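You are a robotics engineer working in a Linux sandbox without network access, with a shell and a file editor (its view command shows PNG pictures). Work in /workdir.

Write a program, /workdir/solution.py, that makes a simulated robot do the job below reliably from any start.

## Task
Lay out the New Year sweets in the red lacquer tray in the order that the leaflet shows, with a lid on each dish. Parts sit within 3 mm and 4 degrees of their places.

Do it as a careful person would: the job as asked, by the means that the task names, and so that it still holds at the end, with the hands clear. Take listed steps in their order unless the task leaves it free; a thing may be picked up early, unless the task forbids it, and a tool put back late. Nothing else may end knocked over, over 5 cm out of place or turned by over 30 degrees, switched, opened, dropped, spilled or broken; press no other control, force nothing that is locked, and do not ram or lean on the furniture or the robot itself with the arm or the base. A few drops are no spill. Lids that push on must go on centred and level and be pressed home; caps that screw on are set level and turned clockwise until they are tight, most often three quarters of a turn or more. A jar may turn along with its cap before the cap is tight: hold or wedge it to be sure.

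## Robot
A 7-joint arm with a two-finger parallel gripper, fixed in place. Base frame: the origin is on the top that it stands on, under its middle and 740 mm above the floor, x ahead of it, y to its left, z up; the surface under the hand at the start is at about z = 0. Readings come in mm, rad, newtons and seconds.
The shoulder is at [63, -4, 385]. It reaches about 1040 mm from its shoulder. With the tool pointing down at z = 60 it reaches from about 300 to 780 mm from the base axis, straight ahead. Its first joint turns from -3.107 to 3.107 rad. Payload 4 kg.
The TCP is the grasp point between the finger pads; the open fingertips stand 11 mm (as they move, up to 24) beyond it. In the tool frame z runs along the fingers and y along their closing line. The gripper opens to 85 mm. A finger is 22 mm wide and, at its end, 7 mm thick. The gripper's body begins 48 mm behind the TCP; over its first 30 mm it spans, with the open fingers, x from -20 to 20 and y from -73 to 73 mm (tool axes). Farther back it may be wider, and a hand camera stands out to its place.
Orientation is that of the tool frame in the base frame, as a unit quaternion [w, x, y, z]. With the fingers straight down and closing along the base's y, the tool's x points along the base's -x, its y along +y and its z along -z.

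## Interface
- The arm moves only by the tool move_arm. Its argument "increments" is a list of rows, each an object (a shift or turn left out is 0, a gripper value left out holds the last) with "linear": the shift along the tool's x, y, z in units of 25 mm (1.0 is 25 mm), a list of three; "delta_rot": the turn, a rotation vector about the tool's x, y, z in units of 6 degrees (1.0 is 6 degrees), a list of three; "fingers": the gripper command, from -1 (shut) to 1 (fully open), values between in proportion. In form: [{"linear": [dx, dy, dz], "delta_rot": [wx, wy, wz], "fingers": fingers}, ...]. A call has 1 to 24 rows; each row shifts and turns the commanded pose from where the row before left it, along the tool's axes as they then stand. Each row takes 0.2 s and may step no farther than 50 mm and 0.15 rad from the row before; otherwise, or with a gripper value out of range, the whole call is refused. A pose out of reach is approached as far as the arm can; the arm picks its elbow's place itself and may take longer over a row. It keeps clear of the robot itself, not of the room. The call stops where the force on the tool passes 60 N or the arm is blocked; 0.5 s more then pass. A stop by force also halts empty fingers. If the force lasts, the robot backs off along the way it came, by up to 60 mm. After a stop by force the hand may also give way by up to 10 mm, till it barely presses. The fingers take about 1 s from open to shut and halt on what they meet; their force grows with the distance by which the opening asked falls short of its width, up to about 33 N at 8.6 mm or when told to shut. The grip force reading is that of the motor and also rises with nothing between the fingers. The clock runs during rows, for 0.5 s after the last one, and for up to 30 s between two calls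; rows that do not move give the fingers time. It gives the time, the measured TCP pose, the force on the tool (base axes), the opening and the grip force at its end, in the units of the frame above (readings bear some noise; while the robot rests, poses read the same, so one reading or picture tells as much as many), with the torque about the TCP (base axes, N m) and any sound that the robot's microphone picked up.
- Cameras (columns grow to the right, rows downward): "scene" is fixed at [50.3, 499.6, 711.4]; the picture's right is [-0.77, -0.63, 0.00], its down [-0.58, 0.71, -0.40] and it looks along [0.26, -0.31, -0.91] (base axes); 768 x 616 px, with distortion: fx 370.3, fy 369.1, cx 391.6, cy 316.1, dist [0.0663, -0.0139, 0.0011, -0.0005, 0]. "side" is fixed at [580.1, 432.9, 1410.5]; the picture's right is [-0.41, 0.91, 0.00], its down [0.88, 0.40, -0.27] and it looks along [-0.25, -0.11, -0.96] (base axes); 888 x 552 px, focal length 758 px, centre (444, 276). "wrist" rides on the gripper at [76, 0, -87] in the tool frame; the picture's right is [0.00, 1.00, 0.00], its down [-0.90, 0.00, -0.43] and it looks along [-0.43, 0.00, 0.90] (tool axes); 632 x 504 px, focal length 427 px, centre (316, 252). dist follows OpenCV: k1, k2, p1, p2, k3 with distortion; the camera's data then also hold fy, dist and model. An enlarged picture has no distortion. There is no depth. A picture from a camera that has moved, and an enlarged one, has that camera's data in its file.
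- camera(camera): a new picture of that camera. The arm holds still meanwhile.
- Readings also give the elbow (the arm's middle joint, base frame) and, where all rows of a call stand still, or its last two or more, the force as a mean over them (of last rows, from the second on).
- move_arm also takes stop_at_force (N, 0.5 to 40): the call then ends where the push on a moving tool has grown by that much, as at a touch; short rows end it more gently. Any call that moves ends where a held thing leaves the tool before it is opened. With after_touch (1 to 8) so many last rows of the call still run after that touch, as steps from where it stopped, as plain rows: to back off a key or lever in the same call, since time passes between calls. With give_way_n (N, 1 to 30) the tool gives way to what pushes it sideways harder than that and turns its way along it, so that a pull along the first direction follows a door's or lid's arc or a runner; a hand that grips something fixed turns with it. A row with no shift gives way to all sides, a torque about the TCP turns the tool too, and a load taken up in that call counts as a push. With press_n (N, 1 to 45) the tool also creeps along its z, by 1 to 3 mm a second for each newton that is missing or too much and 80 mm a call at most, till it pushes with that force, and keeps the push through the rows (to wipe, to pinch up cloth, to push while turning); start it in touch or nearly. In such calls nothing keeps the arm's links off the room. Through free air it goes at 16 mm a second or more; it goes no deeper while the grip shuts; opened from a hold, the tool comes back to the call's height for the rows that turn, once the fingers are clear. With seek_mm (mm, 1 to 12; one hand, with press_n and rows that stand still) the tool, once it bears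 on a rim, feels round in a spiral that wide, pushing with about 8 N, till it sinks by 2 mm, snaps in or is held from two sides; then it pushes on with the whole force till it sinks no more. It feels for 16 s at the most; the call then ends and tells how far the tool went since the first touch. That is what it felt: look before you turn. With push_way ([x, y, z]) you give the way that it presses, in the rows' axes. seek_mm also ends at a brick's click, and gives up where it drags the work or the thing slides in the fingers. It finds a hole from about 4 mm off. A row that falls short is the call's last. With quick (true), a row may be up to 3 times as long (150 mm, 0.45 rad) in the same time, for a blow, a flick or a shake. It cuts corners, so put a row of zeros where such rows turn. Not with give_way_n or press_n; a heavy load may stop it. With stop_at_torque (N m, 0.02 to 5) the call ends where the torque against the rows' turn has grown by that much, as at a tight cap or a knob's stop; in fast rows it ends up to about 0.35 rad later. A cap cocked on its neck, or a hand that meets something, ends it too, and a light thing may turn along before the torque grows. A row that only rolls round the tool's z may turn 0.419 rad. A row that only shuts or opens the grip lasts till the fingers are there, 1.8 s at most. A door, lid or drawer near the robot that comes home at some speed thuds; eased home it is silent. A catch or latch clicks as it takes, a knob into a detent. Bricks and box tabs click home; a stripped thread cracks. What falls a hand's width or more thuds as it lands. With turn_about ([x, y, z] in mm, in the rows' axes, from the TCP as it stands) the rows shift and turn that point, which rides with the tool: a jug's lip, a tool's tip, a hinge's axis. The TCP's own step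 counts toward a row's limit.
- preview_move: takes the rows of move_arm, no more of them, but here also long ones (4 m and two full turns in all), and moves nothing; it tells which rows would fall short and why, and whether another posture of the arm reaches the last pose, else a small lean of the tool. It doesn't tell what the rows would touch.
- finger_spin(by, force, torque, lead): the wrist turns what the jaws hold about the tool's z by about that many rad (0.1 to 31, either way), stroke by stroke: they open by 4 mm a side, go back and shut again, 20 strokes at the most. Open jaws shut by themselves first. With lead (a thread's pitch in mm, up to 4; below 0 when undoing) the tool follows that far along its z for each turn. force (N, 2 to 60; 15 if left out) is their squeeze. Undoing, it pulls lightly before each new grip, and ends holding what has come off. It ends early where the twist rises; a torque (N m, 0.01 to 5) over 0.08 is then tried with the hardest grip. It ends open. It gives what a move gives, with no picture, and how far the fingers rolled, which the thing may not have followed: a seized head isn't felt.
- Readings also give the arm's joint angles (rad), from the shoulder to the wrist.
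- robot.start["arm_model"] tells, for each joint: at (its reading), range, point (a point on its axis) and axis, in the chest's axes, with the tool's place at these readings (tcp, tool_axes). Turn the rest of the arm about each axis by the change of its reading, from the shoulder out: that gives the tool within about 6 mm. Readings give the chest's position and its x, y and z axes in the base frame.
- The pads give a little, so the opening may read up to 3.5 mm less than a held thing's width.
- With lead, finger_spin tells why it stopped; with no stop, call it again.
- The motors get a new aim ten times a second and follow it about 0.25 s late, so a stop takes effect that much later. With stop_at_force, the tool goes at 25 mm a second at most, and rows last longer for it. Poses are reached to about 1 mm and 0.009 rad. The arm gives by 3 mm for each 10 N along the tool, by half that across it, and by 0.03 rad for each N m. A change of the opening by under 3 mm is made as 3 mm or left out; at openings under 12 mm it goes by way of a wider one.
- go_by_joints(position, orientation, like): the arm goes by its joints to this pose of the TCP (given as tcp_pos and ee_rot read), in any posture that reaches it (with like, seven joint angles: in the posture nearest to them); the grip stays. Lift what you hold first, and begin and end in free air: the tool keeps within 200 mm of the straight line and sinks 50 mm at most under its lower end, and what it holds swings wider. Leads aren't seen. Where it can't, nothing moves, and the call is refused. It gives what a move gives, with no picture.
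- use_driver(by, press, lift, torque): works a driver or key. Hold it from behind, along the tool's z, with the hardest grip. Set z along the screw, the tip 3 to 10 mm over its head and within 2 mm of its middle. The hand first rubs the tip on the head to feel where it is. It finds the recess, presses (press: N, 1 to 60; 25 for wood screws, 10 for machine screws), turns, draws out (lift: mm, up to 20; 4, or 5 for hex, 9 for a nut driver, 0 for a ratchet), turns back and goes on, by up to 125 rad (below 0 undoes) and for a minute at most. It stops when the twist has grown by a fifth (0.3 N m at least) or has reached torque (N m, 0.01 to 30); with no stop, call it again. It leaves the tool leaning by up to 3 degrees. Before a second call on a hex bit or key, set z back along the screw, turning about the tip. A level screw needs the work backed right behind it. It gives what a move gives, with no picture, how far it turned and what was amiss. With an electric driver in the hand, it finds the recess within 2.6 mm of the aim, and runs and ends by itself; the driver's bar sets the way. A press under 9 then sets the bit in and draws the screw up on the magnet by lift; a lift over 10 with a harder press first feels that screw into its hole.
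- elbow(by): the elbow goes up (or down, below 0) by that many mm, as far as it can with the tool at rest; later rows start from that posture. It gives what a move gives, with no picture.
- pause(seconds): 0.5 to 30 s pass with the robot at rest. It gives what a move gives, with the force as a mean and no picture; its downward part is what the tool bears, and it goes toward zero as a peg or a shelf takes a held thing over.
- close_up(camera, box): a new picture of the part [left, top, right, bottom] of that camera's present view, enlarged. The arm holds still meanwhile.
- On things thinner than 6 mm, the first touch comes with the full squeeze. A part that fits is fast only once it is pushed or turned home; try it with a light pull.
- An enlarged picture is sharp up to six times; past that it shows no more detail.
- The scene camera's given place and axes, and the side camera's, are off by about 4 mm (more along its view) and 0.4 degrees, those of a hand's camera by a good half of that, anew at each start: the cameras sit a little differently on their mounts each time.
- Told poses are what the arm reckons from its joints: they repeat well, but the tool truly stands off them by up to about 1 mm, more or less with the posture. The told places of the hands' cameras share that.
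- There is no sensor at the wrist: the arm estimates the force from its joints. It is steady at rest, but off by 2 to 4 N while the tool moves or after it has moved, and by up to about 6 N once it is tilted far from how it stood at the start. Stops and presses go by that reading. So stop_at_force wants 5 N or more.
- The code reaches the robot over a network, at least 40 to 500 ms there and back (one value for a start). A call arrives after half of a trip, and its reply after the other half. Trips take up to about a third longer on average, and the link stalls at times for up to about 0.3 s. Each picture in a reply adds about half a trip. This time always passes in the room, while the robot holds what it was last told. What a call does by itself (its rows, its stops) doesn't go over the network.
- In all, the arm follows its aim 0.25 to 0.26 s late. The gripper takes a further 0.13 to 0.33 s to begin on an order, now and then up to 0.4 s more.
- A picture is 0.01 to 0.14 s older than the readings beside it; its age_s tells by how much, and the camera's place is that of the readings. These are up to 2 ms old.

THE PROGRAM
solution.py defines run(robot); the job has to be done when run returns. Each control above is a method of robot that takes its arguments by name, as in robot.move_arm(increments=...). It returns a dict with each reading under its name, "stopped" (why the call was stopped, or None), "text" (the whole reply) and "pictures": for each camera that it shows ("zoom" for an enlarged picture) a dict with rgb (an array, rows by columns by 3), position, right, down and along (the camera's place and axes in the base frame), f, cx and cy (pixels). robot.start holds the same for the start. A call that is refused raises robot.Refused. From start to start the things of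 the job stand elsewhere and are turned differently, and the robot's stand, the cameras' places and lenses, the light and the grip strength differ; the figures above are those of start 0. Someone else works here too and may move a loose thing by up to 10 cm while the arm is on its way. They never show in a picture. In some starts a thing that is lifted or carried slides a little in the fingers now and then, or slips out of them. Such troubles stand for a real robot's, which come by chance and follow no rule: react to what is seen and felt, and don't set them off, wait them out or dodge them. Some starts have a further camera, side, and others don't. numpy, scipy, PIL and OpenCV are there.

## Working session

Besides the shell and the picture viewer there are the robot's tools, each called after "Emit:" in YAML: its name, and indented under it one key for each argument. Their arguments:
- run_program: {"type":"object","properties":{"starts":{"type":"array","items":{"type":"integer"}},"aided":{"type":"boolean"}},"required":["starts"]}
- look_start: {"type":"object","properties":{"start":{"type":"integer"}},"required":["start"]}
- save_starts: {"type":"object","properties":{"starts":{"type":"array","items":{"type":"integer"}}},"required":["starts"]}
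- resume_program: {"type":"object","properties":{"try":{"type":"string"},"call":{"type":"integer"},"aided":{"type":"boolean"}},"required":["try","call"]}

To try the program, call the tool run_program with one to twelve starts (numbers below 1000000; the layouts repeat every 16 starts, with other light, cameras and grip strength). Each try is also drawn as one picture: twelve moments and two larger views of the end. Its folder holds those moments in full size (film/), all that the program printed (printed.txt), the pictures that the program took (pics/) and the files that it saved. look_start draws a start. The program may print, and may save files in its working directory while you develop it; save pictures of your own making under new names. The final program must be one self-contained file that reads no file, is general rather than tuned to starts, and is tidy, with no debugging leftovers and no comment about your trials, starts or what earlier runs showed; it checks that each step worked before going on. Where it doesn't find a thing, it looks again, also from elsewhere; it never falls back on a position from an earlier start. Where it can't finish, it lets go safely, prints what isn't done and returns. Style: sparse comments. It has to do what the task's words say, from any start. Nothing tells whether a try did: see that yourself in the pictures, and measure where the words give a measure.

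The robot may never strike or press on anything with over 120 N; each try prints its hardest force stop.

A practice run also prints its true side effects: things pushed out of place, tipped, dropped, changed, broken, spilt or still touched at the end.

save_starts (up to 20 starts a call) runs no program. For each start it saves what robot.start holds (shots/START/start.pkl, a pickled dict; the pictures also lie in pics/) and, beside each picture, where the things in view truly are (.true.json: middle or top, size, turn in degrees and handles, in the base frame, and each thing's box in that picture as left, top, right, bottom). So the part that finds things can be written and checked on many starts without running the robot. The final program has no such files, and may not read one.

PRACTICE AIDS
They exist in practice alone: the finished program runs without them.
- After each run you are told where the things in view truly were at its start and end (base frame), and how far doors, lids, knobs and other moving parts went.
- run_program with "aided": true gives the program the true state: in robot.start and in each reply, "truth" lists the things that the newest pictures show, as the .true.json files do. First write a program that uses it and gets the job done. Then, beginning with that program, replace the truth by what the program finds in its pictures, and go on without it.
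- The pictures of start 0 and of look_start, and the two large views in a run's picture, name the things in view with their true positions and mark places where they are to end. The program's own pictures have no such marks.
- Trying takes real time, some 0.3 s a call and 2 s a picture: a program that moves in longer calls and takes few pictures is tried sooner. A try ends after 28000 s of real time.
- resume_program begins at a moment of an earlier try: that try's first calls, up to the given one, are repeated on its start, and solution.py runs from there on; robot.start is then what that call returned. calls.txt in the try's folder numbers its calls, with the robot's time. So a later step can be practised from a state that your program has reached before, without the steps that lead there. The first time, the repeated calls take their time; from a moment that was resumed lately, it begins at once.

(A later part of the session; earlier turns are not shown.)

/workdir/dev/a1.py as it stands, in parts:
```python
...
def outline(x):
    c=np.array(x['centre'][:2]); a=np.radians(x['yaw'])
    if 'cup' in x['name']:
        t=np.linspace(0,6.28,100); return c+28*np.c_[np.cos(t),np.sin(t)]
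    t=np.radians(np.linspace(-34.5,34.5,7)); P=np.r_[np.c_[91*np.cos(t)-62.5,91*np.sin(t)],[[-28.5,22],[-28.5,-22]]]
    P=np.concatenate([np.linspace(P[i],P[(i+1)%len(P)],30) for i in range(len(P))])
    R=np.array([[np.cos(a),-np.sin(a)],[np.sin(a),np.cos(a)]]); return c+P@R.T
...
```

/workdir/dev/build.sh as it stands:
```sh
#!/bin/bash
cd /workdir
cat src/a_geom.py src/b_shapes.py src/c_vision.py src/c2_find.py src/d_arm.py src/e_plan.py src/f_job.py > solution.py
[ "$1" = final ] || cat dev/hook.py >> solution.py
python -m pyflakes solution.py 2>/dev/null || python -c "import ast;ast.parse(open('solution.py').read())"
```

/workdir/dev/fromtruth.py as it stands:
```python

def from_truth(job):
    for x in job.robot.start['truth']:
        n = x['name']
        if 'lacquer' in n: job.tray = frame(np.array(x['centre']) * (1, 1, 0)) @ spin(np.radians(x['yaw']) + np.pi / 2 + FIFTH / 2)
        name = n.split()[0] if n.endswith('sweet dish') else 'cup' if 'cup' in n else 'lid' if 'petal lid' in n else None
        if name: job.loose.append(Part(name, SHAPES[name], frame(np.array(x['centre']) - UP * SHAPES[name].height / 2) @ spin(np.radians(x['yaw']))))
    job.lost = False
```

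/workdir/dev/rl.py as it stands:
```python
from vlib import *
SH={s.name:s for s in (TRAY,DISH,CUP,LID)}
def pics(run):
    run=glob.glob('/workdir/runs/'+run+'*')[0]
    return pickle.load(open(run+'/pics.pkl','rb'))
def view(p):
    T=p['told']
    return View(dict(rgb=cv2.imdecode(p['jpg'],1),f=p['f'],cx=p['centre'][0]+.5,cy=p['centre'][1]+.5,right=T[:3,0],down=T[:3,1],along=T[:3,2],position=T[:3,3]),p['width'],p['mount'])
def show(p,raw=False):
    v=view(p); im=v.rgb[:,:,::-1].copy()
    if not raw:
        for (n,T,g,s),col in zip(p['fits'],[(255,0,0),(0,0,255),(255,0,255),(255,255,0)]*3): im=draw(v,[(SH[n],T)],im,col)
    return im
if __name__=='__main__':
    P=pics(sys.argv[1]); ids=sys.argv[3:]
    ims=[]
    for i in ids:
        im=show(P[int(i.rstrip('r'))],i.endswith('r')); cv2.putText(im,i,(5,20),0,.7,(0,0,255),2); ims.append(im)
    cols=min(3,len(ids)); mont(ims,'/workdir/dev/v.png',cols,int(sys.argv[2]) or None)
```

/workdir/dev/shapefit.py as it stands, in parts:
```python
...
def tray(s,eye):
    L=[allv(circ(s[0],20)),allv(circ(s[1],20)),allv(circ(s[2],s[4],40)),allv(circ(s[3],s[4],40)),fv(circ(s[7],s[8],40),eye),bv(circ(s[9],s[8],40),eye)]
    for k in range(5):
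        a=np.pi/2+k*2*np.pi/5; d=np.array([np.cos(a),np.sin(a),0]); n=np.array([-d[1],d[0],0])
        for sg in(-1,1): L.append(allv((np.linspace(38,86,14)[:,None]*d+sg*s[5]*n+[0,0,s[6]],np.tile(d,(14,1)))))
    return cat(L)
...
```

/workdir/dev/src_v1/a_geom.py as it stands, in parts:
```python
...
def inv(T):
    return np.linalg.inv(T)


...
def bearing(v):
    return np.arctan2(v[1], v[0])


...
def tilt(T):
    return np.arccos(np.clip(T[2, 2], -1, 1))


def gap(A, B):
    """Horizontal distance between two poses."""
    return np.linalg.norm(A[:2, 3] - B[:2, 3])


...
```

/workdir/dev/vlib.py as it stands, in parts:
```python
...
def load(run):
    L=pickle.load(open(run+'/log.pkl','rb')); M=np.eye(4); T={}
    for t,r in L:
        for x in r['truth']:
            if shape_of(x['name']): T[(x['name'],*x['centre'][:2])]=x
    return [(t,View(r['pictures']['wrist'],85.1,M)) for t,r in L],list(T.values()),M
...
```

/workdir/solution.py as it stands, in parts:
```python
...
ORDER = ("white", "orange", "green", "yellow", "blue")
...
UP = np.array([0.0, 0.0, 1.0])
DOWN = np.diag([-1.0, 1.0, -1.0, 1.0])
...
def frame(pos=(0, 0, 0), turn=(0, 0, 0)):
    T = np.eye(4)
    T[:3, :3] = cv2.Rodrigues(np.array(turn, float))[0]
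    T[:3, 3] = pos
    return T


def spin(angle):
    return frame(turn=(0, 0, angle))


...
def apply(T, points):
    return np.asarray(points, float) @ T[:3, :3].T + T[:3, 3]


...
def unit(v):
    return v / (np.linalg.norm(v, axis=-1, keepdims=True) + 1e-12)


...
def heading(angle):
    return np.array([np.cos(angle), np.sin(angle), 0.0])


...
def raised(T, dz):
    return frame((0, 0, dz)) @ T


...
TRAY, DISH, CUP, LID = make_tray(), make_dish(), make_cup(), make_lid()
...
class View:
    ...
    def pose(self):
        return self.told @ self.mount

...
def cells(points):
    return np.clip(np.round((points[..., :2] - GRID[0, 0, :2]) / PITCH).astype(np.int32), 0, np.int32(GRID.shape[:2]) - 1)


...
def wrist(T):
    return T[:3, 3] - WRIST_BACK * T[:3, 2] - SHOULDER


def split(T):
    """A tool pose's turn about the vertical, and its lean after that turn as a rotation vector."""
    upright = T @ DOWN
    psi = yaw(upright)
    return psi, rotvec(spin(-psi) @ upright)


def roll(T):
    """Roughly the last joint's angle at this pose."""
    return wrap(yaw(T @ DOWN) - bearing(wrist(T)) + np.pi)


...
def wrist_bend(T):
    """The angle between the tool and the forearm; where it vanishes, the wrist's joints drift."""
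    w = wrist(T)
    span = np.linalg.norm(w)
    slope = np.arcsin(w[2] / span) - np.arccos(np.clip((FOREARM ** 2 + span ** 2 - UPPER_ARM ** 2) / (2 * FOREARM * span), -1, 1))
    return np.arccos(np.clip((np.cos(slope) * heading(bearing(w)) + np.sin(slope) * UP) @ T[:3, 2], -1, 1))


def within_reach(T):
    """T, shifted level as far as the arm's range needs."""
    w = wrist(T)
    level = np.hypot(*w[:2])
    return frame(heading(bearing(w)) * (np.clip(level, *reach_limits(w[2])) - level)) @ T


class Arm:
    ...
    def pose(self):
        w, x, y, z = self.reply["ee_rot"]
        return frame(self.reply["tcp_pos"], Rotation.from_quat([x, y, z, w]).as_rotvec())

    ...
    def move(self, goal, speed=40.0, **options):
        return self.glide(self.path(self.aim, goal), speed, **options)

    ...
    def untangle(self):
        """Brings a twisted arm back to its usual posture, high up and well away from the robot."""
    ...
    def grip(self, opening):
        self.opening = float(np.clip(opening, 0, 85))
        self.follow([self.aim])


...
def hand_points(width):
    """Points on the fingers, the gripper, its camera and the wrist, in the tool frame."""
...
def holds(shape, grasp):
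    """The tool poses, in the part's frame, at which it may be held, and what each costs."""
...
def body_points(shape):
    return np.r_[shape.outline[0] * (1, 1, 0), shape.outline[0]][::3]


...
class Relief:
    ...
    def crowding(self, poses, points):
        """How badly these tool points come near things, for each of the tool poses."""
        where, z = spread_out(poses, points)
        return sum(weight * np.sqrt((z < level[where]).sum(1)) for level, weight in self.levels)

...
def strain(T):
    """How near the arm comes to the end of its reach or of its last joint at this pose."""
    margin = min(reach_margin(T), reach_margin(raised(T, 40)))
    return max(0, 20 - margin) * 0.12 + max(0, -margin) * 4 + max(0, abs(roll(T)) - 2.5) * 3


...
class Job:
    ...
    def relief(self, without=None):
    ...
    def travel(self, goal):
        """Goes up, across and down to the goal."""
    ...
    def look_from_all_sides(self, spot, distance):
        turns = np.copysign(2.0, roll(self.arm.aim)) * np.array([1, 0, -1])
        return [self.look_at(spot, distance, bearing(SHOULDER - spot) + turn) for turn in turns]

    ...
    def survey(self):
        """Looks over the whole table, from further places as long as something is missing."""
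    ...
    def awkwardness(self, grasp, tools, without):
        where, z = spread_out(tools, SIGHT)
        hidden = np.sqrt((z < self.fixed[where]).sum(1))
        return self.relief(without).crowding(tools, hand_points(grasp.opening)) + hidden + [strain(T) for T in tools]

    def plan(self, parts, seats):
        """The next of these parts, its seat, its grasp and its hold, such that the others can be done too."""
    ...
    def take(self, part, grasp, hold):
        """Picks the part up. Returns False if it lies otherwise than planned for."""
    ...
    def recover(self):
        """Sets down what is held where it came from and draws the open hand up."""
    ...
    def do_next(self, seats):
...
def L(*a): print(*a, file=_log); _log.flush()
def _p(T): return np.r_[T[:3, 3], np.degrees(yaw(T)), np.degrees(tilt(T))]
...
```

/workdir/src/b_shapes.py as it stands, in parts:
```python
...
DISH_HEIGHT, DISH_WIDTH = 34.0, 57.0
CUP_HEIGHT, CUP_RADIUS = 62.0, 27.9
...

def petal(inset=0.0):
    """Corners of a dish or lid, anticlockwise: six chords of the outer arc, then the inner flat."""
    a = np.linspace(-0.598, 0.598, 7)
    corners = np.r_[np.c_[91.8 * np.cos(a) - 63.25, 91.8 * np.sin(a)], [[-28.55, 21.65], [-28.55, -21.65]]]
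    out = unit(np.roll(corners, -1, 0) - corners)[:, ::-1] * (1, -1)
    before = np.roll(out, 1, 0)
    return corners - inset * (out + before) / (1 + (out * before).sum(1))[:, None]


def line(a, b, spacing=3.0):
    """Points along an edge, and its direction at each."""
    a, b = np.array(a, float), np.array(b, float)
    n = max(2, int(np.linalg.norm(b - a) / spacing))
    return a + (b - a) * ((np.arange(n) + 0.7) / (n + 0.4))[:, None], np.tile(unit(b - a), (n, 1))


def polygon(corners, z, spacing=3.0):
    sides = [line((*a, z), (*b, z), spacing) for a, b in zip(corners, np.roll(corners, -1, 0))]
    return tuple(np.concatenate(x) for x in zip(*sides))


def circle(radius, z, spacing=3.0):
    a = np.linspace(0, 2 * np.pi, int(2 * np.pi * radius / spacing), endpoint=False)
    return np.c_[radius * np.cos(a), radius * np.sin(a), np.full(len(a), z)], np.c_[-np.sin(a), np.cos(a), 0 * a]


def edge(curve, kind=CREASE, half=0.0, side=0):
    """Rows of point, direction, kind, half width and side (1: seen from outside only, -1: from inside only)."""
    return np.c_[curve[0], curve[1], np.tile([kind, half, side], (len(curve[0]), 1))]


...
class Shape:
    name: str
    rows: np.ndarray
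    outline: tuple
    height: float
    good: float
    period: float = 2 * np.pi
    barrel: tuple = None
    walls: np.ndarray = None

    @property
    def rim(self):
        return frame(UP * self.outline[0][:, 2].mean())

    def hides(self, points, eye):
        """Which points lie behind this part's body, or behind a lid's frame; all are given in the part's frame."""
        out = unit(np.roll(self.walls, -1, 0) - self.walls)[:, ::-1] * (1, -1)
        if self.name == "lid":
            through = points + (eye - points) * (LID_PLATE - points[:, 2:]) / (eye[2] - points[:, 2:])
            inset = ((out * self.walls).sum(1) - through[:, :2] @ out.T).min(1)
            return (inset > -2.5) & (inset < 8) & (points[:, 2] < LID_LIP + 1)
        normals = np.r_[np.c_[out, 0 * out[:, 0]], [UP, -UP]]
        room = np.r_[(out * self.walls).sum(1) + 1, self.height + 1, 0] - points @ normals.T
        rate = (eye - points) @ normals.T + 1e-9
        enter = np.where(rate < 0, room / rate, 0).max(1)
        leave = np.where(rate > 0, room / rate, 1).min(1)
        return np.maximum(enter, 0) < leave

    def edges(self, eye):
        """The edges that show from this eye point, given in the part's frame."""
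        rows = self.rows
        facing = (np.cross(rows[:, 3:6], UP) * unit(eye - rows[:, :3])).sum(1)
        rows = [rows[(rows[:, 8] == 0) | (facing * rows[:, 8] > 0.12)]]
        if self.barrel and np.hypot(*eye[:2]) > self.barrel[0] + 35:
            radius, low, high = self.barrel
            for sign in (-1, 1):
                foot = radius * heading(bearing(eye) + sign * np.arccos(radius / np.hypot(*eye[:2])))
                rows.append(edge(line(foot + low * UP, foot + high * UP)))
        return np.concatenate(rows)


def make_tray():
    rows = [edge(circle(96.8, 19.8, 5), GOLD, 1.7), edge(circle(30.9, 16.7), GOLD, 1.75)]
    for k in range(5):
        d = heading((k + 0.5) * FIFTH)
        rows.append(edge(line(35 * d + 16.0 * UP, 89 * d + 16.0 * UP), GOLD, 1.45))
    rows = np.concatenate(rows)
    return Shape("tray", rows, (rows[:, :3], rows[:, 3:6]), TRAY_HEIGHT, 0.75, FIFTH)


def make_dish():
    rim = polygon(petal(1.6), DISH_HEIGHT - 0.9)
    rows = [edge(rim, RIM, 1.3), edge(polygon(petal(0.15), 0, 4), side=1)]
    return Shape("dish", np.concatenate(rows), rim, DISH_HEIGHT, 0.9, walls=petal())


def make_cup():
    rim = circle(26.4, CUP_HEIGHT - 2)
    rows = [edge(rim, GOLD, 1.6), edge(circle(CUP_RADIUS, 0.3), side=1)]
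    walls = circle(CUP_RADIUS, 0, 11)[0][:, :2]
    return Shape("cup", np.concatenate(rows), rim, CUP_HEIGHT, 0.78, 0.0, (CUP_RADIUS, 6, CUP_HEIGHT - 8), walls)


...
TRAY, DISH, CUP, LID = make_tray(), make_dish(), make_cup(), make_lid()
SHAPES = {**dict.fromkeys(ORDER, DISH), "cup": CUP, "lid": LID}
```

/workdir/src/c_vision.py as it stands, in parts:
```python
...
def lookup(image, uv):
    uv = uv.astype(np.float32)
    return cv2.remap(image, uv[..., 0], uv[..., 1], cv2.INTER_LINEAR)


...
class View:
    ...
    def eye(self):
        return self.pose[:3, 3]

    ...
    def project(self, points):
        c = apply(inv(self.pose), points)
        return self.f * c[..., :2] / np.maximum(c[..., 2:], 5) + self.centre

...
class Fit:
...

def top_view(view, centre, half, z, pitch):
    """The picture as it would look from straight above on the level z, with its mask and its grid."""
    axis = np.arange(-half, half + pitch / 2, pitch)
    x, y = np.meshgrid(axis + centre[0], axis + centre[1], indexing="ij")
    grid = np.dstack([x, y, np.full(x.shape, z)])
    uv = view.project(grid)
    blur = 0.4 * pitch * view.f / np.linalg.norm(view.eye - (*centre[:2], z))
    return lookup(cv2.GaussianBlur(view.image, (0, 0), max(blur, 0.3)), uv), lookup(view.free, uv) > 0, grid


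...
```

View /workdir/dev/v.png

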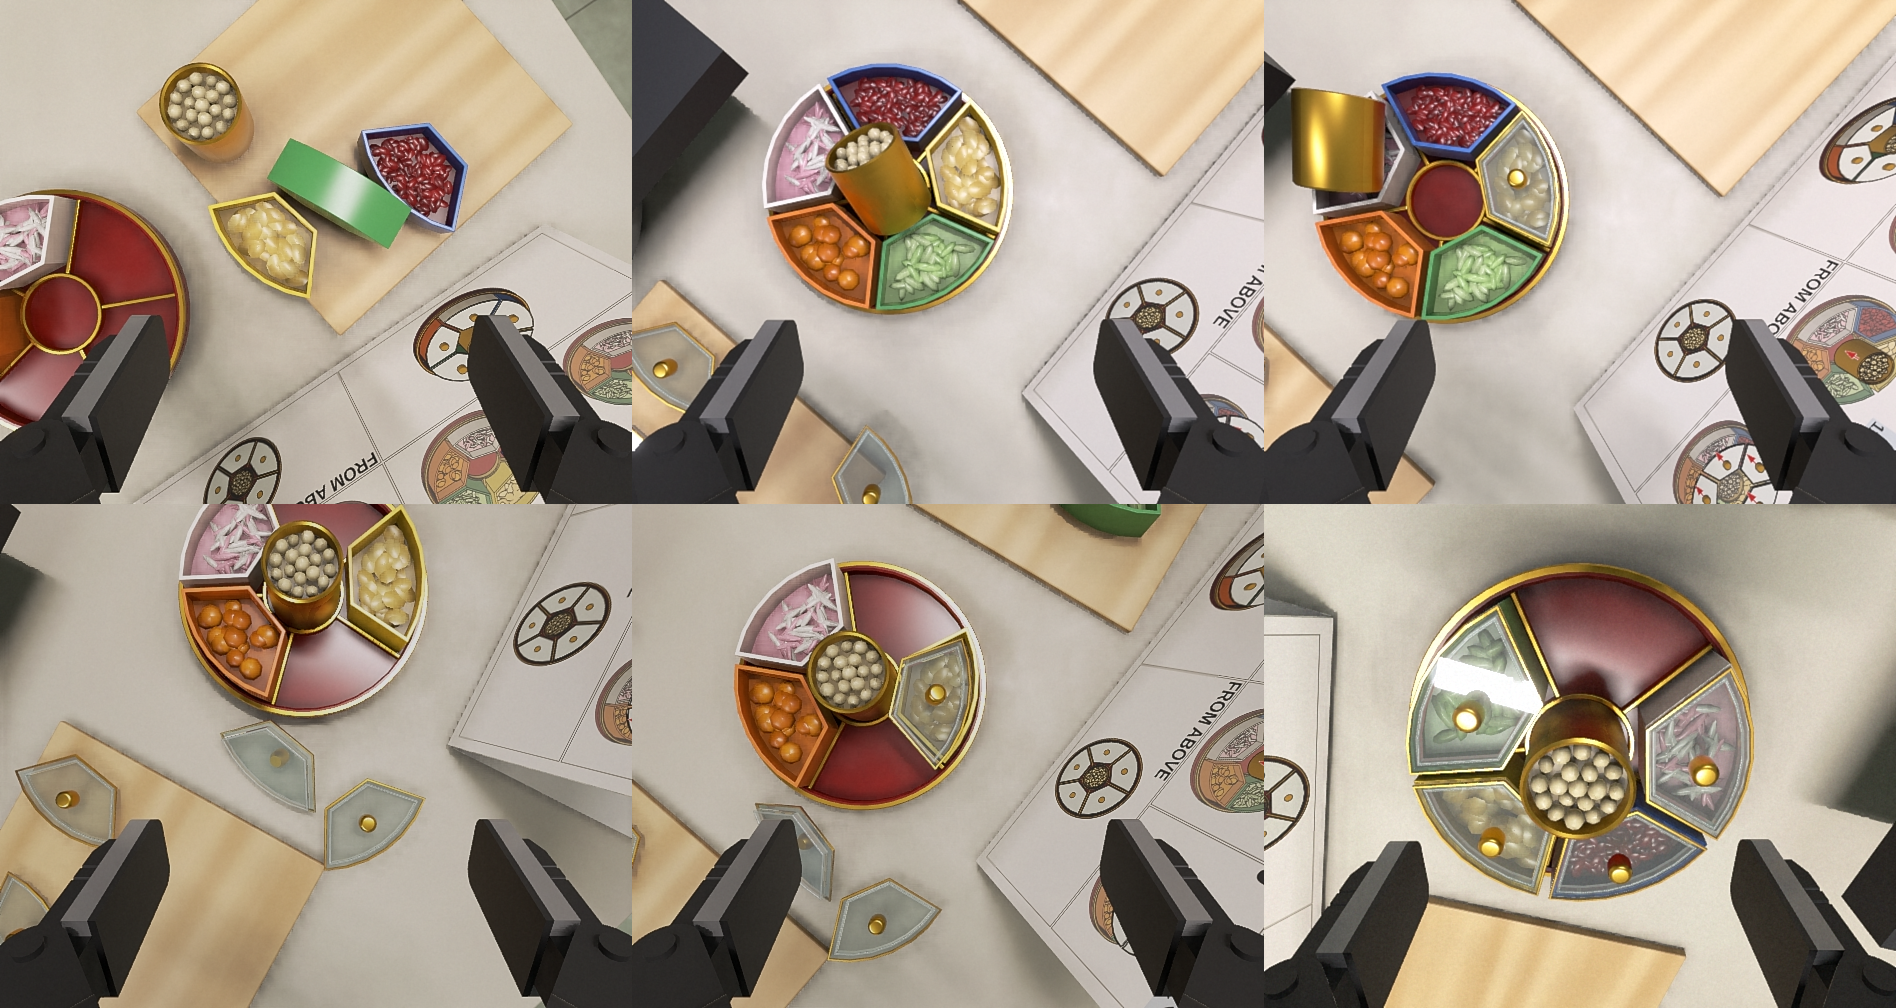

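```bash
cd /workdir; cat > dev/exp3.py <<'EOF'

def exp(job):
    from_truth(job); arm = job.arm
    rng = np.random.default_rng(int(abs(job.tray[0, 3] * 7 + job.tray[1, 3])))
    arm.grip(85); arm.move(within_reach(raised(arm.aim, 50)))
    job.tray = None; job.survey()
    MODE = 'tray' if rng.random() < 2 and (round(job.tray[0, 3]) in TRAYMODE or round(job.tray[0, 3]) + 1 in TRAYMODE or round(job.tray[0, 3]) - 1 in TRAYMODE) else 'table'
    print(MODE)
    if MODE == 'tray':
        for s in ORDER[:4]: job.do_next([s])
    todo = sorted(job.loose, key=lambda p: (p.shape is LID, p.shape is CUP))
    for part in todo:
        try:
            _, seat, grasp, hold = job.plan([part], ['cup'])
            if MODE == 'table' and part.shape is not DISH:
                poses, costs = holds(part.shape, grasp); c = job.awkwardness(grasp, part.pose @ poses, part) + [3 * abs(split(T)[1][1] - 0.5) for T in poses]; hold = poses[c.argmin()]
            if not job.take(part, grasp, hold) and not job.take(part, grasp, hold): continue
            best = []
            for _ in range(150):
                if MODE == 'tray':
                    spot = job.tray[:3, 3] + rng.uniform(20, 110) * heading(rng.uniform(0, 7)); turn = rng.normal(0, 0.12, 3); low = rng.uniform(60, 75)
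                else:
                    spot = np.r_[rng.uniform(250, 620), rng.uniform(-300, 500), 0]; low = rng.uniform(35, 60)
                    turn = np.array([0, -1.0, 0]) * (1 if part.shape is not DISH else rng.choice([-1, 1])) if part.shape is not DISH or rng.random() < 0.3 else np.array([rng.choice([-1.1, 1.1]), 0, 0])
                    if job.ground[tuple(cells(spot + 70 * np.array([heading(a) for a in range(6)])).T)].min() < 1: continue
                T = frame(spot) @ spin(rng.uniform(0, 7)) @ frame(turn=turn * (1, 1, 0)) @ DOWN
                pts = np.r_[apply(job.in_hand, body_points(part.shape)), hand_points(60)]
                T = raised(T, low - apply(T, pts)[:, 2].min())
                cost = job.relief().crowding([T], pts)[0] + strain(T) + 5 * max(0, 0.5 - wrist_bend(T)) + 5 * max(0, wrist_bend(T) - 1.6) + 10 * max(0, T[:3, 2] @ unit(wrist(T) * (1, 1, 0)) - 0.3) + 3 * max(0, abs(roll(T)) - 1.9)
                best.append((cost + rng.uniform(0, 1.5), T))
            T = min(best, key=lambda b: b[0])[1]
            job.travel(T)
            L('DROP', part.name, _p(arm.pose @ job.in_hand), 'bend', wrist_bend(T), 'roll', roll(T), np.array(arm.reply['joint angles']))
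            part.pose, job.held = arm.pose @ job.in_hand, None
            arm.grip(85); arm.move(arm.aim @ frame((0, 0, -60)), 20); arm.move(within_reach(raised(arm.aim, 80)))
            arm.untangle()
            views = job.look_from_all_sides(part.pose[:3, 3] * (1, 1, 0) + 30 * UP, 330)
            _pics[-1]['drop'] = (part.name, part.pose, [(p.name, p.pose) for p in job.loose + list(job.seated.values()) if p is not part])
            key = 'lid' if part.shape is LID else 'cup' if part.shape is CUP else part.name
            X = [x for x in _truth['now'] if key in x['name'] and 'board' not in x['name'] and 'yaw' in x and not any(p is not part and p.name == part.name and np.linalg.norm(apply(p.pose, UP * 11.5) - x['centre']) < 8 for p in job.loose)]
            if X:
                x = min(X, key=lambda x: np.linalg.norm(part.pose[:2, 3] - x['centre'][:2])); _pics[-1]['true'] = x
                L('  true', x['centre'], x['yaw'], x['tilt']); print(part.name, x['tilt'], x['centre'][2], end='; ')
                part.pose = frame(np.array(x['centre']) - UP * part.shape.height / 2) @ spin(np.radians(x['yaw']))
        except Trouble as t:
            job.recover()
TRAYMODE = (345, 300)
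Job.run = exp
EOF
dev/build.sh; cat dev/fromtruth.py dev/exp3.py >> solution.py; python -m pyflakes solution.py; python -c "
import pickle;s=pickle.load(open('/workdir/shots/0/start.pkl','rb'));m=s['arm_model'];print(m)" | cut -c1-1500
```

```text
{'at': [0.67056, 0.31643, -0.16074, 1.75842, 0.05655, 1.07093, 2.29022], 'range': [[-3.05433, 3.05433], [-2.19911, 2.19911], [-3.05433, 3.05433], [0.03491, 2.53073], [-3.05433, 3.05433], [-2.04204, 2.04204], [-3.05433, 3.05433]], 'point': [[60.0, 0.0, -128.3], [63.3, -4.2, 0.0], [118.6, 31.5, 200.0], [165.2, 76.5, 400.2], [281.2, 218.3, 300.7], [342.4, 288.3, 250.0], [342.3, 288.5, 82.5]], 'axis': [[0.0, 0.0, 1.0], [-0.6214, 0.7835, 0.0], [-0.2438, -0.1933, -0.9504], [-0.7325, 0.6789, 0.0498], [-0.579, -0.6598, 0.4789], [-0.7516, 0.6596, 0.0001], [-0.0002, -0.0005, 1.0]], 'slides': [False, False, False, False, False, False, False], 'tcp': [342.4, 288.6, -59.5], 'tool_axes': [[-1.0, 0.0009, -0.0002], [0.0009, 1.0, 0.0005], [0.0002, 0.0005, -1.0]]}
python3.13: No module named pyflakes
```

Emit:
run_program:
  starts: [49,53,16,35]
  aided: true

```text
start 49: the program ran to its end; ended at 603 s after 317 calls; force stops 0; side effects: none; picture: runs/016_start49/film.png
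truly, at the start (base frame, mm): red lacquer tray middle [345.0, -116.0, 10.0], turned -38.0 degrees; white sweet dish middle [534.0, 255.0, 25.0], turned -136.0 degrees; clear petal lid middle [258.0, -293.0, 19.0], turned -10.0 degrees; orange sweet dish middle [640.0, 122.0, 25.0], turned -141.0 degrees; clear petal lid middle [151.0, -376.0, 20.0], turned -138.0 degrees; green sweet dish middle [487.0, 170.0, 25.0], turned -141.0 degrees; clear petal lid middle [86.0, -435.0, 20.0], turned -138.0 degrees; yellow sweet dish middle [498.0, -7.0, 25.0], turned -6.0 degrees; clear petal lid middle [126.0, -218.0, 20.0], turned -138.0 degrees; blue sweet dish middle [572.0, 66.0, 25.0], turned -141.0 degrees; clear petal lid middle [25.0, -292.0, 20.0], turned 35.0 degrees; gold lotus seed cup middle [397.0, 93.0, 39.0], turned -27.0 degrees; sweet tray leaflet middle [614.0, -181.0, 133.0], turned -133.0 degrees
truly, at the end (base frame, mm): red lacquer tray middle [345.0, -116.0, 10.0], turned -38.0 degrees; white sweet dish middle [286.0, -95.0, 27.0], turned 160.0 degrees; clear petal lid middle [356.0, -193.0, 56.0], turned 167.0 degrees; orange sweet dish middle [305.0, -166.0, 27.0], turned -129.0 degrees; clear petal lid middle [420.0, -78.0, 56.0], turned -93.0 degrees; green sweet dish middle [379.0, -167.0, 27.0], turned -55.0 degrees; clear petal lid middle [264.0, -94.0, 56.0], turned -175.0 degrees; yellow sweet dish middle [406.0, -100.0, 27.0], turned 15.0 degrees; clear petal lid middle [476.0, -128.0, 12.0], turned 151.0 degrees; blue sweet dish middle [432.0, -210.0, 28.0], turned 43.0 degrees; clear petal lid middle [202.0, -106.0, 12.0], turned 125.0 degrees; gold lotus seed cup middle [259.0, -239.0, 31.0], turned -151.0 degrees; dish lid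 board middle [106.0, -327.0, 4.0], turned -138.0 degrees; sweet tray leaflet middle [615.0, -182.0, 133.0], turned -132.0 degrees
tray
blue 90 28.0; cup 180 31.0; lid 0 56.0; lid 0 56.0; lid 0 12.0; lid 0 12.0; lid 0 56.0;

start 53: the program ran to its end; ended at 552 s after 307 calls; force stops 0; side effects: none; picture: runs/016_start53/film.png
truly, at the start (base frame, mm): red lacquer tray middle [300.0, 276.0, 10.0], turned -96.0 degrees; white sweet dish middle [204.0, 653.0, 25.0], turned 64.0 degrees; clear petal lid middle [382.0, 69.0, 20.0], turned 151.0 degrees; orange sweet dish middle [367.0, 654.0, 25.0], turned -96.0 degrees; clear petal lid middle [389.0, -62.0, 20.0], turned -90.0 degrees; green sweet dish middle [231.0, 557.0, 25.0], turned -97.0 degrees; clear petal lid middle [389.0, -150.0, 20.0], turned -90.0 degrees; yellow sweet dish middle [354.0, 454.0, 25.0], turned -97.0 degrees; clear petal lid middle [262.0, 49.0, 20.0], turned 145.0 degrees; blue sweet dish middle [353.0, 543.0, 25.0], turned 98.0 degrees; clear petal lid middle [254.0, -82.0, 20.0], turned -172.0 degrees; gold lotus seed cup middle [187.0, 458.0, 39.0], turned -143.0 degrees; sweet dish board middle [298.0, 549.0, 4.0], turned -97.0 degrees
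truly, at the end (base frame, mm): red lacquer tray middle [300.0, 275.0, 10.0], turned -96.0 degrees; white sweet dish middle [236.0, 281.0, 27.0], turned 175.0 degrees; clear petal lid middle [94.0, 377.0, 12.0], turned -29.0 degrees; orange sweet dish middle [274.0, 217.0, 27.0], turned -114.0 degrees; clear petal lid middle [252.0, 362.0, 34.0], turned 48.0 degrees; green sweet dish middle [347.0, 233.0, 27.0], turned -42.0 degrees; clear petal lid middle [195.0, 183.0, 12.0], turned 175.0 degrees; yellow sweet dish middle [355.0, 307.0, 27.0], turned 30.0 degrees; clear petal lid middle [292.0, 322.0, 31.0], turned 177.0 degrees; blue sweet dish middle [360.0, 262.0, 61.0], turned 15.0 degrees; clear petal lid middle [214.0, 378.0, 12.0], turned -51.0 degrees; gold lotus seed cup middle [269.0, 497.0, 39.0], turned -142.0 degrees; sweet dish board middle [298.0, 549.0, 4.0], turned -97.0 degrees; sweet tray leaflet middle [560.0, 363.0, 133.0], turned -93.0 degrees; dish lid board middle [322.0, -62.0, 4.0], turned -90.0 degrees
tray
blue 0 61.0; lid 0 12.0; lid 0 12.0; lid 26 34.0; lid 19 34.0; lid 0 12.0;

start 16: the program ran to its end; ended at 645 s after 319 calls; force stops 0; side effects: tt cup on the floor; picture: runs/016_start16/film.png
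truly, at the start (base frame, mm): red lacquer tray middle [307.0, 270.0, 10.0], turned -97.0 degrees; white sweet dish middle [194.0, 659.0, 25.0], turned 179.0 degrees; clear petal lid middle [420.0, 78.0, 20.0], turned -50.0 degrees; orange sweet dish middle [319.0, 676.0, 25.0], turned 109.0 degrees; clear petal lid middle [401.0, -39.0, 20.0], turned 99.0 degrees; green sweet dish middle [241.0, 545.0, 25.0], turned -82.0 degrees; clear petal lid middle [358.0, -134.0, 20.0], turned -92.0 degrees; yellow sweet dish middle [353.0, 444.0, 25.0], turned -76.0 degrees; clear petal lid middle [217.0, 41.0, 20.0], turned -102.0 degrees; blue sweet dish middle [374.0, 564.0, 25.0], turned -82.0 degrees; clear petal lid middle [231.0, -75.0, 20.0], turned 55.0 degrees; gold lotus seed cup middle [253.0, 458.0, 39.0], turned -82.0 degrees; dish lid board middle [294.0, -44.0, 4.0], turned -92.0 degrees; sweet tray leaflet middle [564.0, 427.0, 133.0], turned -90.0 degrees
truly, at the end (base frame, mm): red lacquer tray middle [307.0, 270.0, 10.0], turned -97.0 degrees; white sweet dish middle [429.0, 265.0, 38.0], turned 179.0 degrees; clear petal lid middle [344.0, 381.0, 22.0], turned 80.0 degrees; orange sweet dish middle [274.0, 151.0, 27.0], turned -101.0 degrees; clear petal lid middle [520.0, 131.0, 12.0], turned -128.0 degrees; green sweet dish middle [298.0, -54.0, 25.0], turned 19.0 degrees; clear petal lid middle [358.0, -134.0, 20.0], turned -92.0 degrees; yellow sweet dish middle [327.0, 272.0, 35.0], turned -148.0 degrees; clear petal lid middle [491.0, 18.0, 12.0], turned -135.0 degrees; blue sweet dish middle [305.0, 42.0, 25.0], turned 48.0 degrees; clear petal lid middle [238.0, -105.0, 20.0], turned 55.0 degrees; gold lotus seed cup middle [592.0,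 -68.0, -712.0], turned 36.0 degrees; yellow t-shirt middle [346.0, -316.0, 37.0], its own corners (two of the hem, then the upper outer ends) [[340.0, -237.0, 6.0], [350.0, -309.0, 6.0], [249.0, -367.0, 6.0], [422.0, -260.0, 6.0]], the middle of its top edge [325.0, -401.0, 10.0], 21% lying open; blue washing trug middle [337.0, -313.0, 43.0], turned -179.0 degrees; dish lid board middle [294.0, -44.0, 4.0], turned -92.0 degrees
table
yellow 0 35.0; white 84 38.0; orange 24 27.0; blue 0 25.0; green 0 25.0; cup 90 -712.0; lid 0 12.0; lid 31 22.0; lid 0 12.0;

start 35: the program ran to its end; ended at 746 s after 334 calls; force stops 0; side effects: none; picture: runs/016_start35/film.png
truly, at the start (base frame, mm): red lacquer tray middle [396.0, -32.0, 10.0], turned -150.0 degrees; white sweet dish middle [627.0, 348.0, 24.0], turned 3.0 degrees; clear petal lid middle [347.0, -255.0, 20.0], turned -110.0 degrees; orange sweet dish middle [706.0, 244.0, 25.0], turned -90.0 degrees; clear petal lid middle [238.0, -330.0, 20.0], turned 48.0 degrees; green sweet dish middle [569.0, 209.0, 25.0], turned -135.0 degrees; clear petal lid middle [197.0, -418.0, 20.0], turned -138.0 degrees; yellow sweet dish middle [602.0, 52.0, 25.0], turned -135.0 degrees; clear petal lid middle [215.0, -136.0, 20.0], turned -169.0 degrees; blue sweet dish middle [664.0, 114.0, 25.0], turned -135.0 degrees; clear petal lid middle [107.0, -267.0, 20.0], turned -12.0 degrees; gold lotus seed cup middle [530.0, 134.0, 39.0], turned -154.0 degrees; dish lid board middle [184.0, -272.0, 4.0], turned -135.0 degrees; yellow t-shirt middle [17.0, -470.0, 37.0], its own corners (two of the hem, then the upper outer ends) [[70.0, -411.0, 6.0], [25.0, -467.0, 6.0], [-87.0, -435.0, 6.0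], [110.0, -485.0, 6.0]], the middle of its top edge [-58.0, -513.0, 10.0], 21% lying open; blue washing trug middle [13.0, -461.0, 43.0], turned 135.0 degrees
truly, at the end (base frame, mm): red lacquer tray middle [396.0, -32.0, 10.0], turned -150.0 degrees; white sweet dish middle [458.0, -125.0, 33.0], turned 19.0 degrees; clear petal lid middle [457.0, 109.0, 17.0], turned -24.0 degrees; orange sweet dish middle [272.0, 218.0, 17.0], turned -109.0 degrees; clear petal lid middle [569.0, -48.0, 12.0], turned 81.0 degrees; green sweet dish middle [300.0, 44.0, 31.0], turned -134.0 degrees; clear petal lid middle [476.0, -314.0, 16.0], turned -39.0 degrees; yellow sweet dish middle [274.0, -286.0, 25.0], turned -118.0 degrees; clear petal lid middle [495.0, -239.0, 12.0], turned -3.0 degrees; blue sweet dish middle [323.0, 299.0, 34.0], turned 86.0 degrees; clear petal lid middle [378.0, 126.0, 12.0], turned 138.0 degrees; gold lotus seed cup middle [489.0, 334.0, 31.0], turned -20.0 degrees; sweet tray leaflet middle [719.0, -86.0, 133.0], turned -135.0 degrees; dish lid board middle [184.0, -272.0, 4.0], turned -135.0 degrees; sweet dish board middle [617.0, 161.0, 4.0], turned -135.0 degrees
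table
yellow 0 25.0; orange 0 17.0; blue 90 34.0; green 16 31.0; white 20 33.0; cup 180 31.0; lid 0 12.0; lid 0 12.0; lid 8 17.0; lid 0 12.0; lid 9 16.0;
```

```bash
cd /workdir; cp -r src dev/src_v2; python - <<'EOF'
p='src/b_shapes.py'; s=open(p).read()
old=s[s.index("    def edges(self, eye):"):s.index("def make_tray")]
new='''    def edges(self, eye):
        """The edges that show from this eye point, given in the part's frame."""
        def facing(rows):
            return (np.cross(rows[:, 3:6], UP) * unit(eye - rows[:, :3])).sum(1)

        steep, shown = unit(eye - self.rim[:3, 3])[2], []
        if steep > 0.3 or self.flank is None:
            shown.append(self.rows[(self.rows[:, 8] == 0) | (facing(self.rows) * self.rows[:, 8] > 0.12)])
        else:
            shown.append(self.flank[(facing(self.flank) > 0.05) | ((eye[2] - self.flank[:, 2]) * (self.flank[:, 2] - 1) > 0)])
        if self.barrel and np.hypot(*eye[:2]) > self.barrel[0] + 35:
            radius, low, high = self.barrel
            for sign in (-1, 1):
                foot = radius * heading(bearing(eye) + sign * np.arccos(radius / np.hypot(*eye[:2])))
                shown.append(edge(line(foot + low * UP, foot + high * UP)))
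        elif not self.barrel and self.walls is not None and abs(steep) < 0.55:
            front = ((eye[:2] - self.walls) * normals(self.walls)).sum(1) > 0
            shown += [edge(line((*c, 0), (*c, self.height))) for c in self.walls[front != np.roll(front, 1)]]
        return np.concatenate(shown)


'''
s=s.replace(old,new)
s=s.replace('''    walls: np.ndarray = None

    @property
    def rim(self):
        return frame(UP * self.outline[0][:, 2].mean())
''','''    walls: np.ndarray = None
    flank: np.ndarray = None

    def __post_init__(self):
        self.rim = frame(UP * self.outline[0][:, 2].mean())
        self.middle = frame(UP * self.height / 2)
''')
s=s.replace('''def petal(inset=0.0):''','''def normals(corners):
    """The outward direction of each side of an anticlockwise polygon."""
    return unit(np.roll(corners, -1, 0) - corners)[:, ::-1] * (1, -1)


def petal(inset=0.0):''')
s=s.replace('''    out = unit(np.roll(corners, -1, 0) - corners)[:, ::-1] * (1, -1)
    before''','''    out = normals(corners)
    before''')
s=s.replace('''        out = unit(np.roll(self.walls, -1, 0) - self.walls)[:, ::-1] * (1, -1)
''','''        out = normals(self.walls)
''')
s=s.replace('''        normals = np.r_[np.c_[out, 0 * out[:, 0]], [UP, -UP]]
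        room = np.r_[(out * self.walls).sum(1) + 1, self.height + 1, 0] - points @ normals.T
        rate = (eye - points) @ normals.T + 1e-9''','''        faces = np.r_[np.c_[out, 0 * out[:, 0]], [UP, -UP]]
        room = np.r_[(out * self.walls).sum(1) + 1, self.height + 1, 0] - points @ faces.T
        rate = (eye - points) @ faces.T + 1e-9''')
s=s.replace('''    return Shape("dish", np.concatenate(rows), rim, DISH_HEIGHT, 0.9, walls=petal())''','''    flank = np.concatenate([edge(polygon(petal(0.15), z, 4)) for z in (0, DISH_HEIGHT)])
    return Shape("dish", np.concatenate(rows), rim, DISH_HEIGHT, 0.9, walls=petal(), flank=flank)''')
s=s.replace('''    return Shape("cup", np.concatenate(rows), rim, CUP_HEIGHT, 0.78, 0.0, (CUP_RADIUS, 6, CUP_HEIGHT - 8), walls)''','''    flank = np.concatenate([edge(circle(CUP_RADIUS, z)) for z in (0.3, CUP_HEIGHT - 0.3)])
    return Shape("cup", np.concatenate(rows), rim, CUP_HEIGHT, 0.78, 0.0, (CUP_RADIUS, 6, CUP_HEIGHT - 8), walls, flank)''')
open(p,'w').write(s)

p='src/c_vision.py'; s=open(p).read()
old=s[s.index("def top_view("):]
new='''class EdgeMap:
    """The picture's edges as they would lie on the x-y plane of a frame, made ready for laying stencils on them."""

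    def __init__(self, view, plane, half, size, pitch, known=()):
        self.pitch, self.border = pitch, int(size / pitch) + 2
        axis = np.arange(-half - self.border * pitch, half + (self.border + 0.5) * pitch, pitch)
        self.grid = apply(plane, np.dstack(np.meshgrid(axis, axis, [0.0], indexing="ij")))
        uv, free = view.project(self.grid), view.free.copy()
        scale = view.f / np.linalg.norm(view.eye - plane[:3, 3])
        for shape, pose in known:
            for point in view.project(apply(pose, shape.edges(apply(inv(pose), view.eye))[:, :3])):
                cv2.circle(free, point.round().astype(int), round(3 * scale), 0, -1)
        image = lookup(cv2.GaussianBlur(view.image, (0, 0), max(0.4 * pitch * scale, 0.3)), uv)
        slope = cv2.Sobel(image, cv2.CV_32F, 0, 1) + 1j * cv2.Sobel(image, cv2.CV_32F, 1, 0)
        tensor = (slope ** 2).sum(2) / 64
        power = np.sqrt(np.abs(tensor))
        tensor = ndimage.gaussian_filter((lookup(free, uv) > 0) * tensor / (power * (power + 8) + 1e-6), 0.8)
        self.spectrum = fft.fft2(tensor.astype(np.complex64), [fft.next_fast_len(len(image))] * 2)

    def scan(self, points, ways, angles, count):
        """The best places for these edge points, each with its score and the best of the angles to turn them by."""
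        turned = (points[:, 0] + 1j * points[:, 1]) * np.exp(1j * angles[:, None]) / self.pitch
        stencils = np.zeros((len(angles), *self.spectrum.shape), np.complex64)
        where = np.arange(len(angles))[:, None], turned.real.round().astype(int), turned.imag.round().astype(int)
        length = np.hypot(*ways.T[:2])
        np.add.at(stencils, where, -np.exp(2j * (bearing(ways.T) + angles[:, None])) * length / length.sum())
        inner = slice(self.border, len(self.grid) - self.border)
        scores = fft.ifft2(self.spectrum * fft.fft2(stencils).conj()).real[:, inner, inner]
        best = scores.max(0)
        peaks = np.argwhere(best == ndimage.maximum_filter(best, int(14 / self.pitch)))
        peaks = sorted(map(tuple, peaks), key=lambda p: -best[p])[:count]
        return [(self.grid[inner, inner][p], angles[scores[:, p[0], p[1]].argmax()], best[p]) for p in peaks]


def search(view, shape, foot, centre, half, count, pitch=1.5):
    """Level poses near centre, with the underside at foot, at which the part's outline fits the picture best."""
    size = 1.1 * np.abs(shape.outline[0][:, :2]).max()
    edges = EdgeMap(view, frame((*centre[:2], foot)) @ shape.rim, half, size, pitch)
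    found = edges.scan(*shape.outline, np.arange(0, shape.period + 1e-3, 2.1 * pitch / size), count)
    return [Fit(frame((*at[:2], foot)) @ spin(angle), score) for at, angle, score in found]


def aiming(a, b):
    """The least turn that takes the direction a to the direction b."""
    axis = np.cross(unit(a), unit(b))
    return frame(turn=unit(axis) * np.arctan2(np.linalg.norm(axis), unit(a) @ unit(b)))


def search_tipped(view, shape, centre, half, known, pitch=2.5):
    """Poses of any tilt, with the part's middle about as far away as centre, at which its edges fit the picture."""
    sight = view.eye - centre
    plane = frame(centre) @ aiming(UP, sight)
    edges, found = EdgeMap(view, plane, half, 58, pitch, known), []
    for slant in np.linspace(0, np.pi, 11):
        for side in np.linspace(0, shape.period, 1 + int(3 * shape.period * np.sin(slant)), endpoint=False):
            posed = frame(turn=(0, slant, 0)) @ spin(side) @ inv(shape.middle)
            rows = shape.edges(apply(inv(posed), np.linalg.norm(sight) * UP))
            points = apply(posed, rows[:, :3])
            points /= 1 - points[:, 2:] / np.linalg.norm(sight)
            for at, angle, score in edges.scan(points, rows[:, 3:6] @ posed[:3, :3].T, np.arange(0, 2 * np.pi, 0.13), 2):
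                found.append(Fit(frame(at) @ aiming(sight, view.eye - at) @ aiming(UP, sight) @ spin(angle) @ posed, score))
    return found
'''
s=s.replace(old,new)
open(p,'w').write(s)
EOF
cat > dev/f1.py <<'EOF'
from rl import *
def cases():
    out=[]
    for run in ('016_start49','016_start53','016_start16','016_start35'):
        P=pics(run)
        for i,p in enumerate(P):
            if 'drop' in p and 'true' in p and p['true']['centre'][2]>0: out.append((run,i,P[i-2:i+1]))
    return out
if __name__=='__main__':
    C=cases(); pickle.dump(C,open('cases.pkl','wb'))
    ims=[]
    for k,(run,i,ps) in enumerate(C):
        x=ps[-1]['true']; print(k,run,i,ps[-1]['drop'][0],x['centre'],x['tilt'],'drop dist',round(np.linalg.norm(ps[-1]['drop'][1][:2,3]-x['centre'][:2])))
EOF
cd dev; python f1.py
```

```text
0 016_start49 45 blue [432.0, -209.0, 28.0] 90 drop dist 24
1 016_start49 51 cup [259.0, -239.0, 31.0] 180 drop dist 105
2 016_start49 58 lid [356.0, -193.0, 56.0] 0 drop dist 2
3 016_start49 64 lid [420.0, -88.0, 56.0] 0 drop dist 13
4 016_start49 70 lid [476.0, -128.0, 12.0] 0 drop dist 35
5 016_start49 76 lid [202.0, -106.0, 12.0] 0 drop dist 56
6 016_start49 82 lid [264.0, -94.0, 56.0] 0 drop dist 3
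7 016_start53 45 blue [360.0, 262.0, 61.0] 0 drop dist 9
8 016_start53 54 lid [94.0, 377.0, 12.0] 0 drop dist 144
9 016_start53 60 lid [217.0, 377.0, 12.0] 0 drop dist 18
10 016_start53 66 lid [292.0, 323.0, 34.0] 26 drop dist 9
11 016_start53 72 lid [252.0, 362.0, 34.0] 19 drop dist 25
12 016_start53 78 lid [195.0, 183.0, 12.0] 0 drop dist 59
13 016_start16 21 yellow [327.0, 272.0, 35.0] 0 drop dist 8
14 016_start16 27 white [429.0, 265.0, 38.0] 84 drop dist 39
15 016_start16 33 orange [274.0, 151.0, 27.0] 24 drop dist 25
16 016_start16 39 blue [305.0, 42.0, 25.0] 0 drop dist 24
17 016_start16 45 green [298.0, -54.0, 25.0] 0 drop dist 38
18 016_start16 60 lid [491.0, 18.0, 12.0] 0 drop dist 9
19 016_start16 66 lid [344.0, 381.0, 22.0] 31 drop dist 27
20 016_start16 73 lid [520.0, 131.0, 12.0] 0 drop dist 9
21 016_start35 21 yellow [274.0, -286.0, 25.0] 0 drop dist 30
22 016_start35 27 orange [274.0, 221.0, 17.0] 0 drop dist 30
23 016_start35 33 blue [323.0, 299.0, 34.0] 90 drop dist 49
24 016_start35 39 green [300.0, 44.0, 31.0] 16 drop dist 10
25 016_start35 45 white [458.0, -125.0, 33.0] 20 drop dist 12
26 016_start35 51 cup [489.0, 334.0, 31.0] 180 drop dist 132
27 016_start35 57 lid [496.0, -240.0, 12.0] 0 drop dist 23
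28 016_start35 63 lid [378.0, 126.0, 12.0] 0 drop dist 17
29 016_start35 69 lid [457.0, 109.0, 17.0] 8 drop dist 21
30 016_start35 75 lid [569.0, -48.0, 12.0] 0 drop dist 17
31 016_start35 81 lid [476.0, -314.0, 16.0] 9 drop dist 62
```

```bash
cd /workdir/dev; cat > f2.py <<'EOF'
from f1 import *
import multiprocessing as mp
C=pickle.load(open('cases.pkl','rb'))
def setup(k):
    run,i,ps=C[k]; p=ps[-1]; name,T,others=p['drop']
    known=[(TRAY,p['tray'])]+[(SHAPES[n],P) for n,P in others if gap(P,T)<260]
    return [view(q) for q in ps],name,T,known,p['true']
def work(k):
    cv2.setNumThreads(1)
    views,name,T,known,x=setup(k); shape=SHAPES[name]; t=time.time()
    H={}
    for j,v in enumerate(views):
        for h in (20,55):
            H[j,h]=[(f.pose,f.score) for f in search_tipped(v,shape,T[:3,3]*(1,1,0)+h*UP,150,known)]
    out=[]
    for (j,h),hs in H.items():
        hs=sorted(hs,key=lambda a:-a[1]); v=views[j]
        ok=[r for r,(P,s) in enumerate(hs) if np.linalg.norm(v.project(apply(P,UP*shape.height/2))-v.project(np.array(x['centre'])))<10 and min(abs(np.degrees(tilt(P))-x['tilt']),abs(180-np.degrees(tilt(P))-x['tilt']))<18]
        out.append('%d(%.2f/%.2f)'%(ok[0],hs[ok[0]][1],hs[0][1]) if ok else '-')
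    print(k,name,x['tilt'],*out,'t%.0f'%(time.time()-t),flush=True)
    return H
if __name__=='__main__':
    with mp.Pool(2) as pool: R=pool.map(work,range(len(C)),1)
    pickle.dump(R,open('hints.pkl','wb'))
EOF
OMP_NUM_THREADS=1 timeout 570 python f2.py | sort -n
```

```text
0 blue 90 0(0.59/0.59) 3(0.47/0.49) 0(0.52/0.52) 0(0.54/0.54) 0(0.64/0.64) 2(0.58/0.59) t19
1 cup 180 0(0.38/0.38) - 0(0.47/0.47) 0(0.45/0.45) 3(0.42/0.46) 0(0.61/0.61) t2
2 lid 0 113(0.39/0.66) 156(0.37/0.69) 107(0.38/0.70) 137(0.33/0.70) - - t19
3 lid 0 98(0.38/0.68) 77(0.39/0.67) 239(0.29/0.69) 182(0.32/0.69) 116(0.41/0.74) 97(0.42/0.74) t19
4 lid 0 49(0.46/0.73) - 43(0.55/0.72) 41(0.52/0.72) 61(0.45/0.68) 73(0.41/0.67) t19
5 lid 0 41(0.57/0.69) 39(0.56/0.69) 38(0.55/0.66) 48(0.48/0.71) 0(0.58/0.58) 38(0.52/0.58) t19
6 lid 0 80(0.37/0.63) 84(0.37/0.62) 130(0.37/0.72) 132(0.37/0.71) - 145(0.34/0.73) t20
7 blue 0 1(0.62/0.65) 1(0.60/0.61) 61(0.38/0.48) 3(0.42/0.45) 2(0.50/0.52) 9(0.47/0.52) t17
8 lid 0 - - 38(0.61/0.71) 38(0.63/0.70) 38(0.62/0.79) 62(0.51/0.76) t18
9 lid 0 38(0.58/0.73) 51(0.54/0.72) 38(0.58/0.73) 38(0.57/0.73) 41(0.54/0.76) 63(0.48/0.78) t19
10 lid 26 101(0.43/0.78) 151(0.40/0.79) 39(0.58/0.70) 55(0.50/0.73) 79(0.43/0.73) 88(0.41/0.73) t17
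11 lid 19 - - 103(0.41/0.73) 120(0.36/0.72) 81(0.45/0.72) 112(0.39/0.72) t19
12 lid 0 42(0.62/0.71) 46(0.58/0.72) 78(0.47/0.74) 79(0.44/0.75) 41(0.57/0.74) 38(0.56/0.73) t19
13 yellow 0 4(0.65/0.67) 2(0.60/0.63) 0(0.54/0.54) 0(0.55/0.55) 1(0.62/0.63) 0(0.59/0.59) t18
14 white 84 0(0.55/0.55) 36(0.42/0.50) 0(0.56/0.56) 11(0.51/0.60) 0(0.54/0.54) 0(0.52/0.52) t19
15 orange 24 1(0.57/0.57) 0(0.52/0.52) 0(0.61/0.61) 2(0.53/0.56) 0(0.64/0.64) 1(0.55/0.56) t19
16 blue 0 0(0.70/0.70) 1(0.65/0.66) 0(0.69/0.69) 1(0.62/0.63) 1(0.74/0.76) 0(0.69/0.69) t19
17 green 0 8(0.47/0.49) 0(0.46/0.46) 0(0.58/0.58) 4(0.51/0.53) 0(0.60/0.60) 0(0.55/0.55) t20
18 lid 0 39(0.57/0.61) 38(0.56/0.67) 42(0.57/0.74) 38(0.59/0.74) 41(0.53/0.69) 45(0.49/0.69) t19
19 lid 31 38(0.50/0.66) 59(0.44/0.67) 38(0.53/0.61) 38(0.50/0.62) 72(0.47/0.74) 64(0.46/0.73) t19
20 lid 0 74(0.44/0.73) 67(0.44/0.71) 41(0.58/0.72) 38(0.59/0.73) 70(0.51/0.70) 74(0.51/0.70) t19
21 yellow 0 0(0.66/0.66) 1(0.55/0.57) 0(0.67/0.67) 1(0.55/0.55) 0(0.60/0.60) 5(0.51/0.54) t20
22 orange 0 0(0.70/0.70) 0(0.65/0.65) 0(0.73/0.73) 1(0.68/0.69) 0(0.72/0.72) 1(0.67/0.67) t20
23 blue 90 5(0.56/0.57) 5(0.54/0.59) 0(0.53/0.53) 0(0.54/0.54) 0(0.57/0.57) 0(0.62/0.62) t18
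24 green 16 0(0.62/0.62) 1(0.60/0.61) 1(0.53/0.53) 4(0.51/0.55) 0(0.54/0.54) 0(0.50/0.50) t20
25 white 20 0(0.61/0.61) 4(0.54/0.55) 0(0.68/0.68) 0(0.67/0.67) 0(0.58/0.58) 3(0.50/0.53) t18
26 cup 180 8(0.42/0.49) 2(0.50/0.54) 0(0.57/0.57) 0(0.50/0.50) 3(0.51/0.56) 7(0.39/0.51) t2
27 lid 0 70(0.50/0.74) 92(0.46/0.75) 41(0.64/0.74) 38(0.60/0.76) 40(0.59/0.72) 49(0.56/0.71) t17
28 lid 0 42(0.54/0.75) 40(0.53/0.75) 38(0.56/0.67) 38(0.54/0.70) 41(0.62/0.76) 38(0.57/0.74) t18
29 lid 8 38(0.55/0.74) 40(0.52/0.73) 45(0.55/0.67) 121(0.43/0.66) 46(0.52/0.71) 43(0.52/0.70) t16
30 lid 0 39(0.58/0.62) 38(0.54/0.61) 39(0.62/0.72) 38(0.58/0.73) 42(0.51/0.73) 41(0.51/0.72) t19
31 lid 9 50(0.57/0.77) 38(0.59/0.76) 39(0.53/0.73) 48(0.50/0.74) 45(0.51/0.73) 92(0.45/0.72) t18
```

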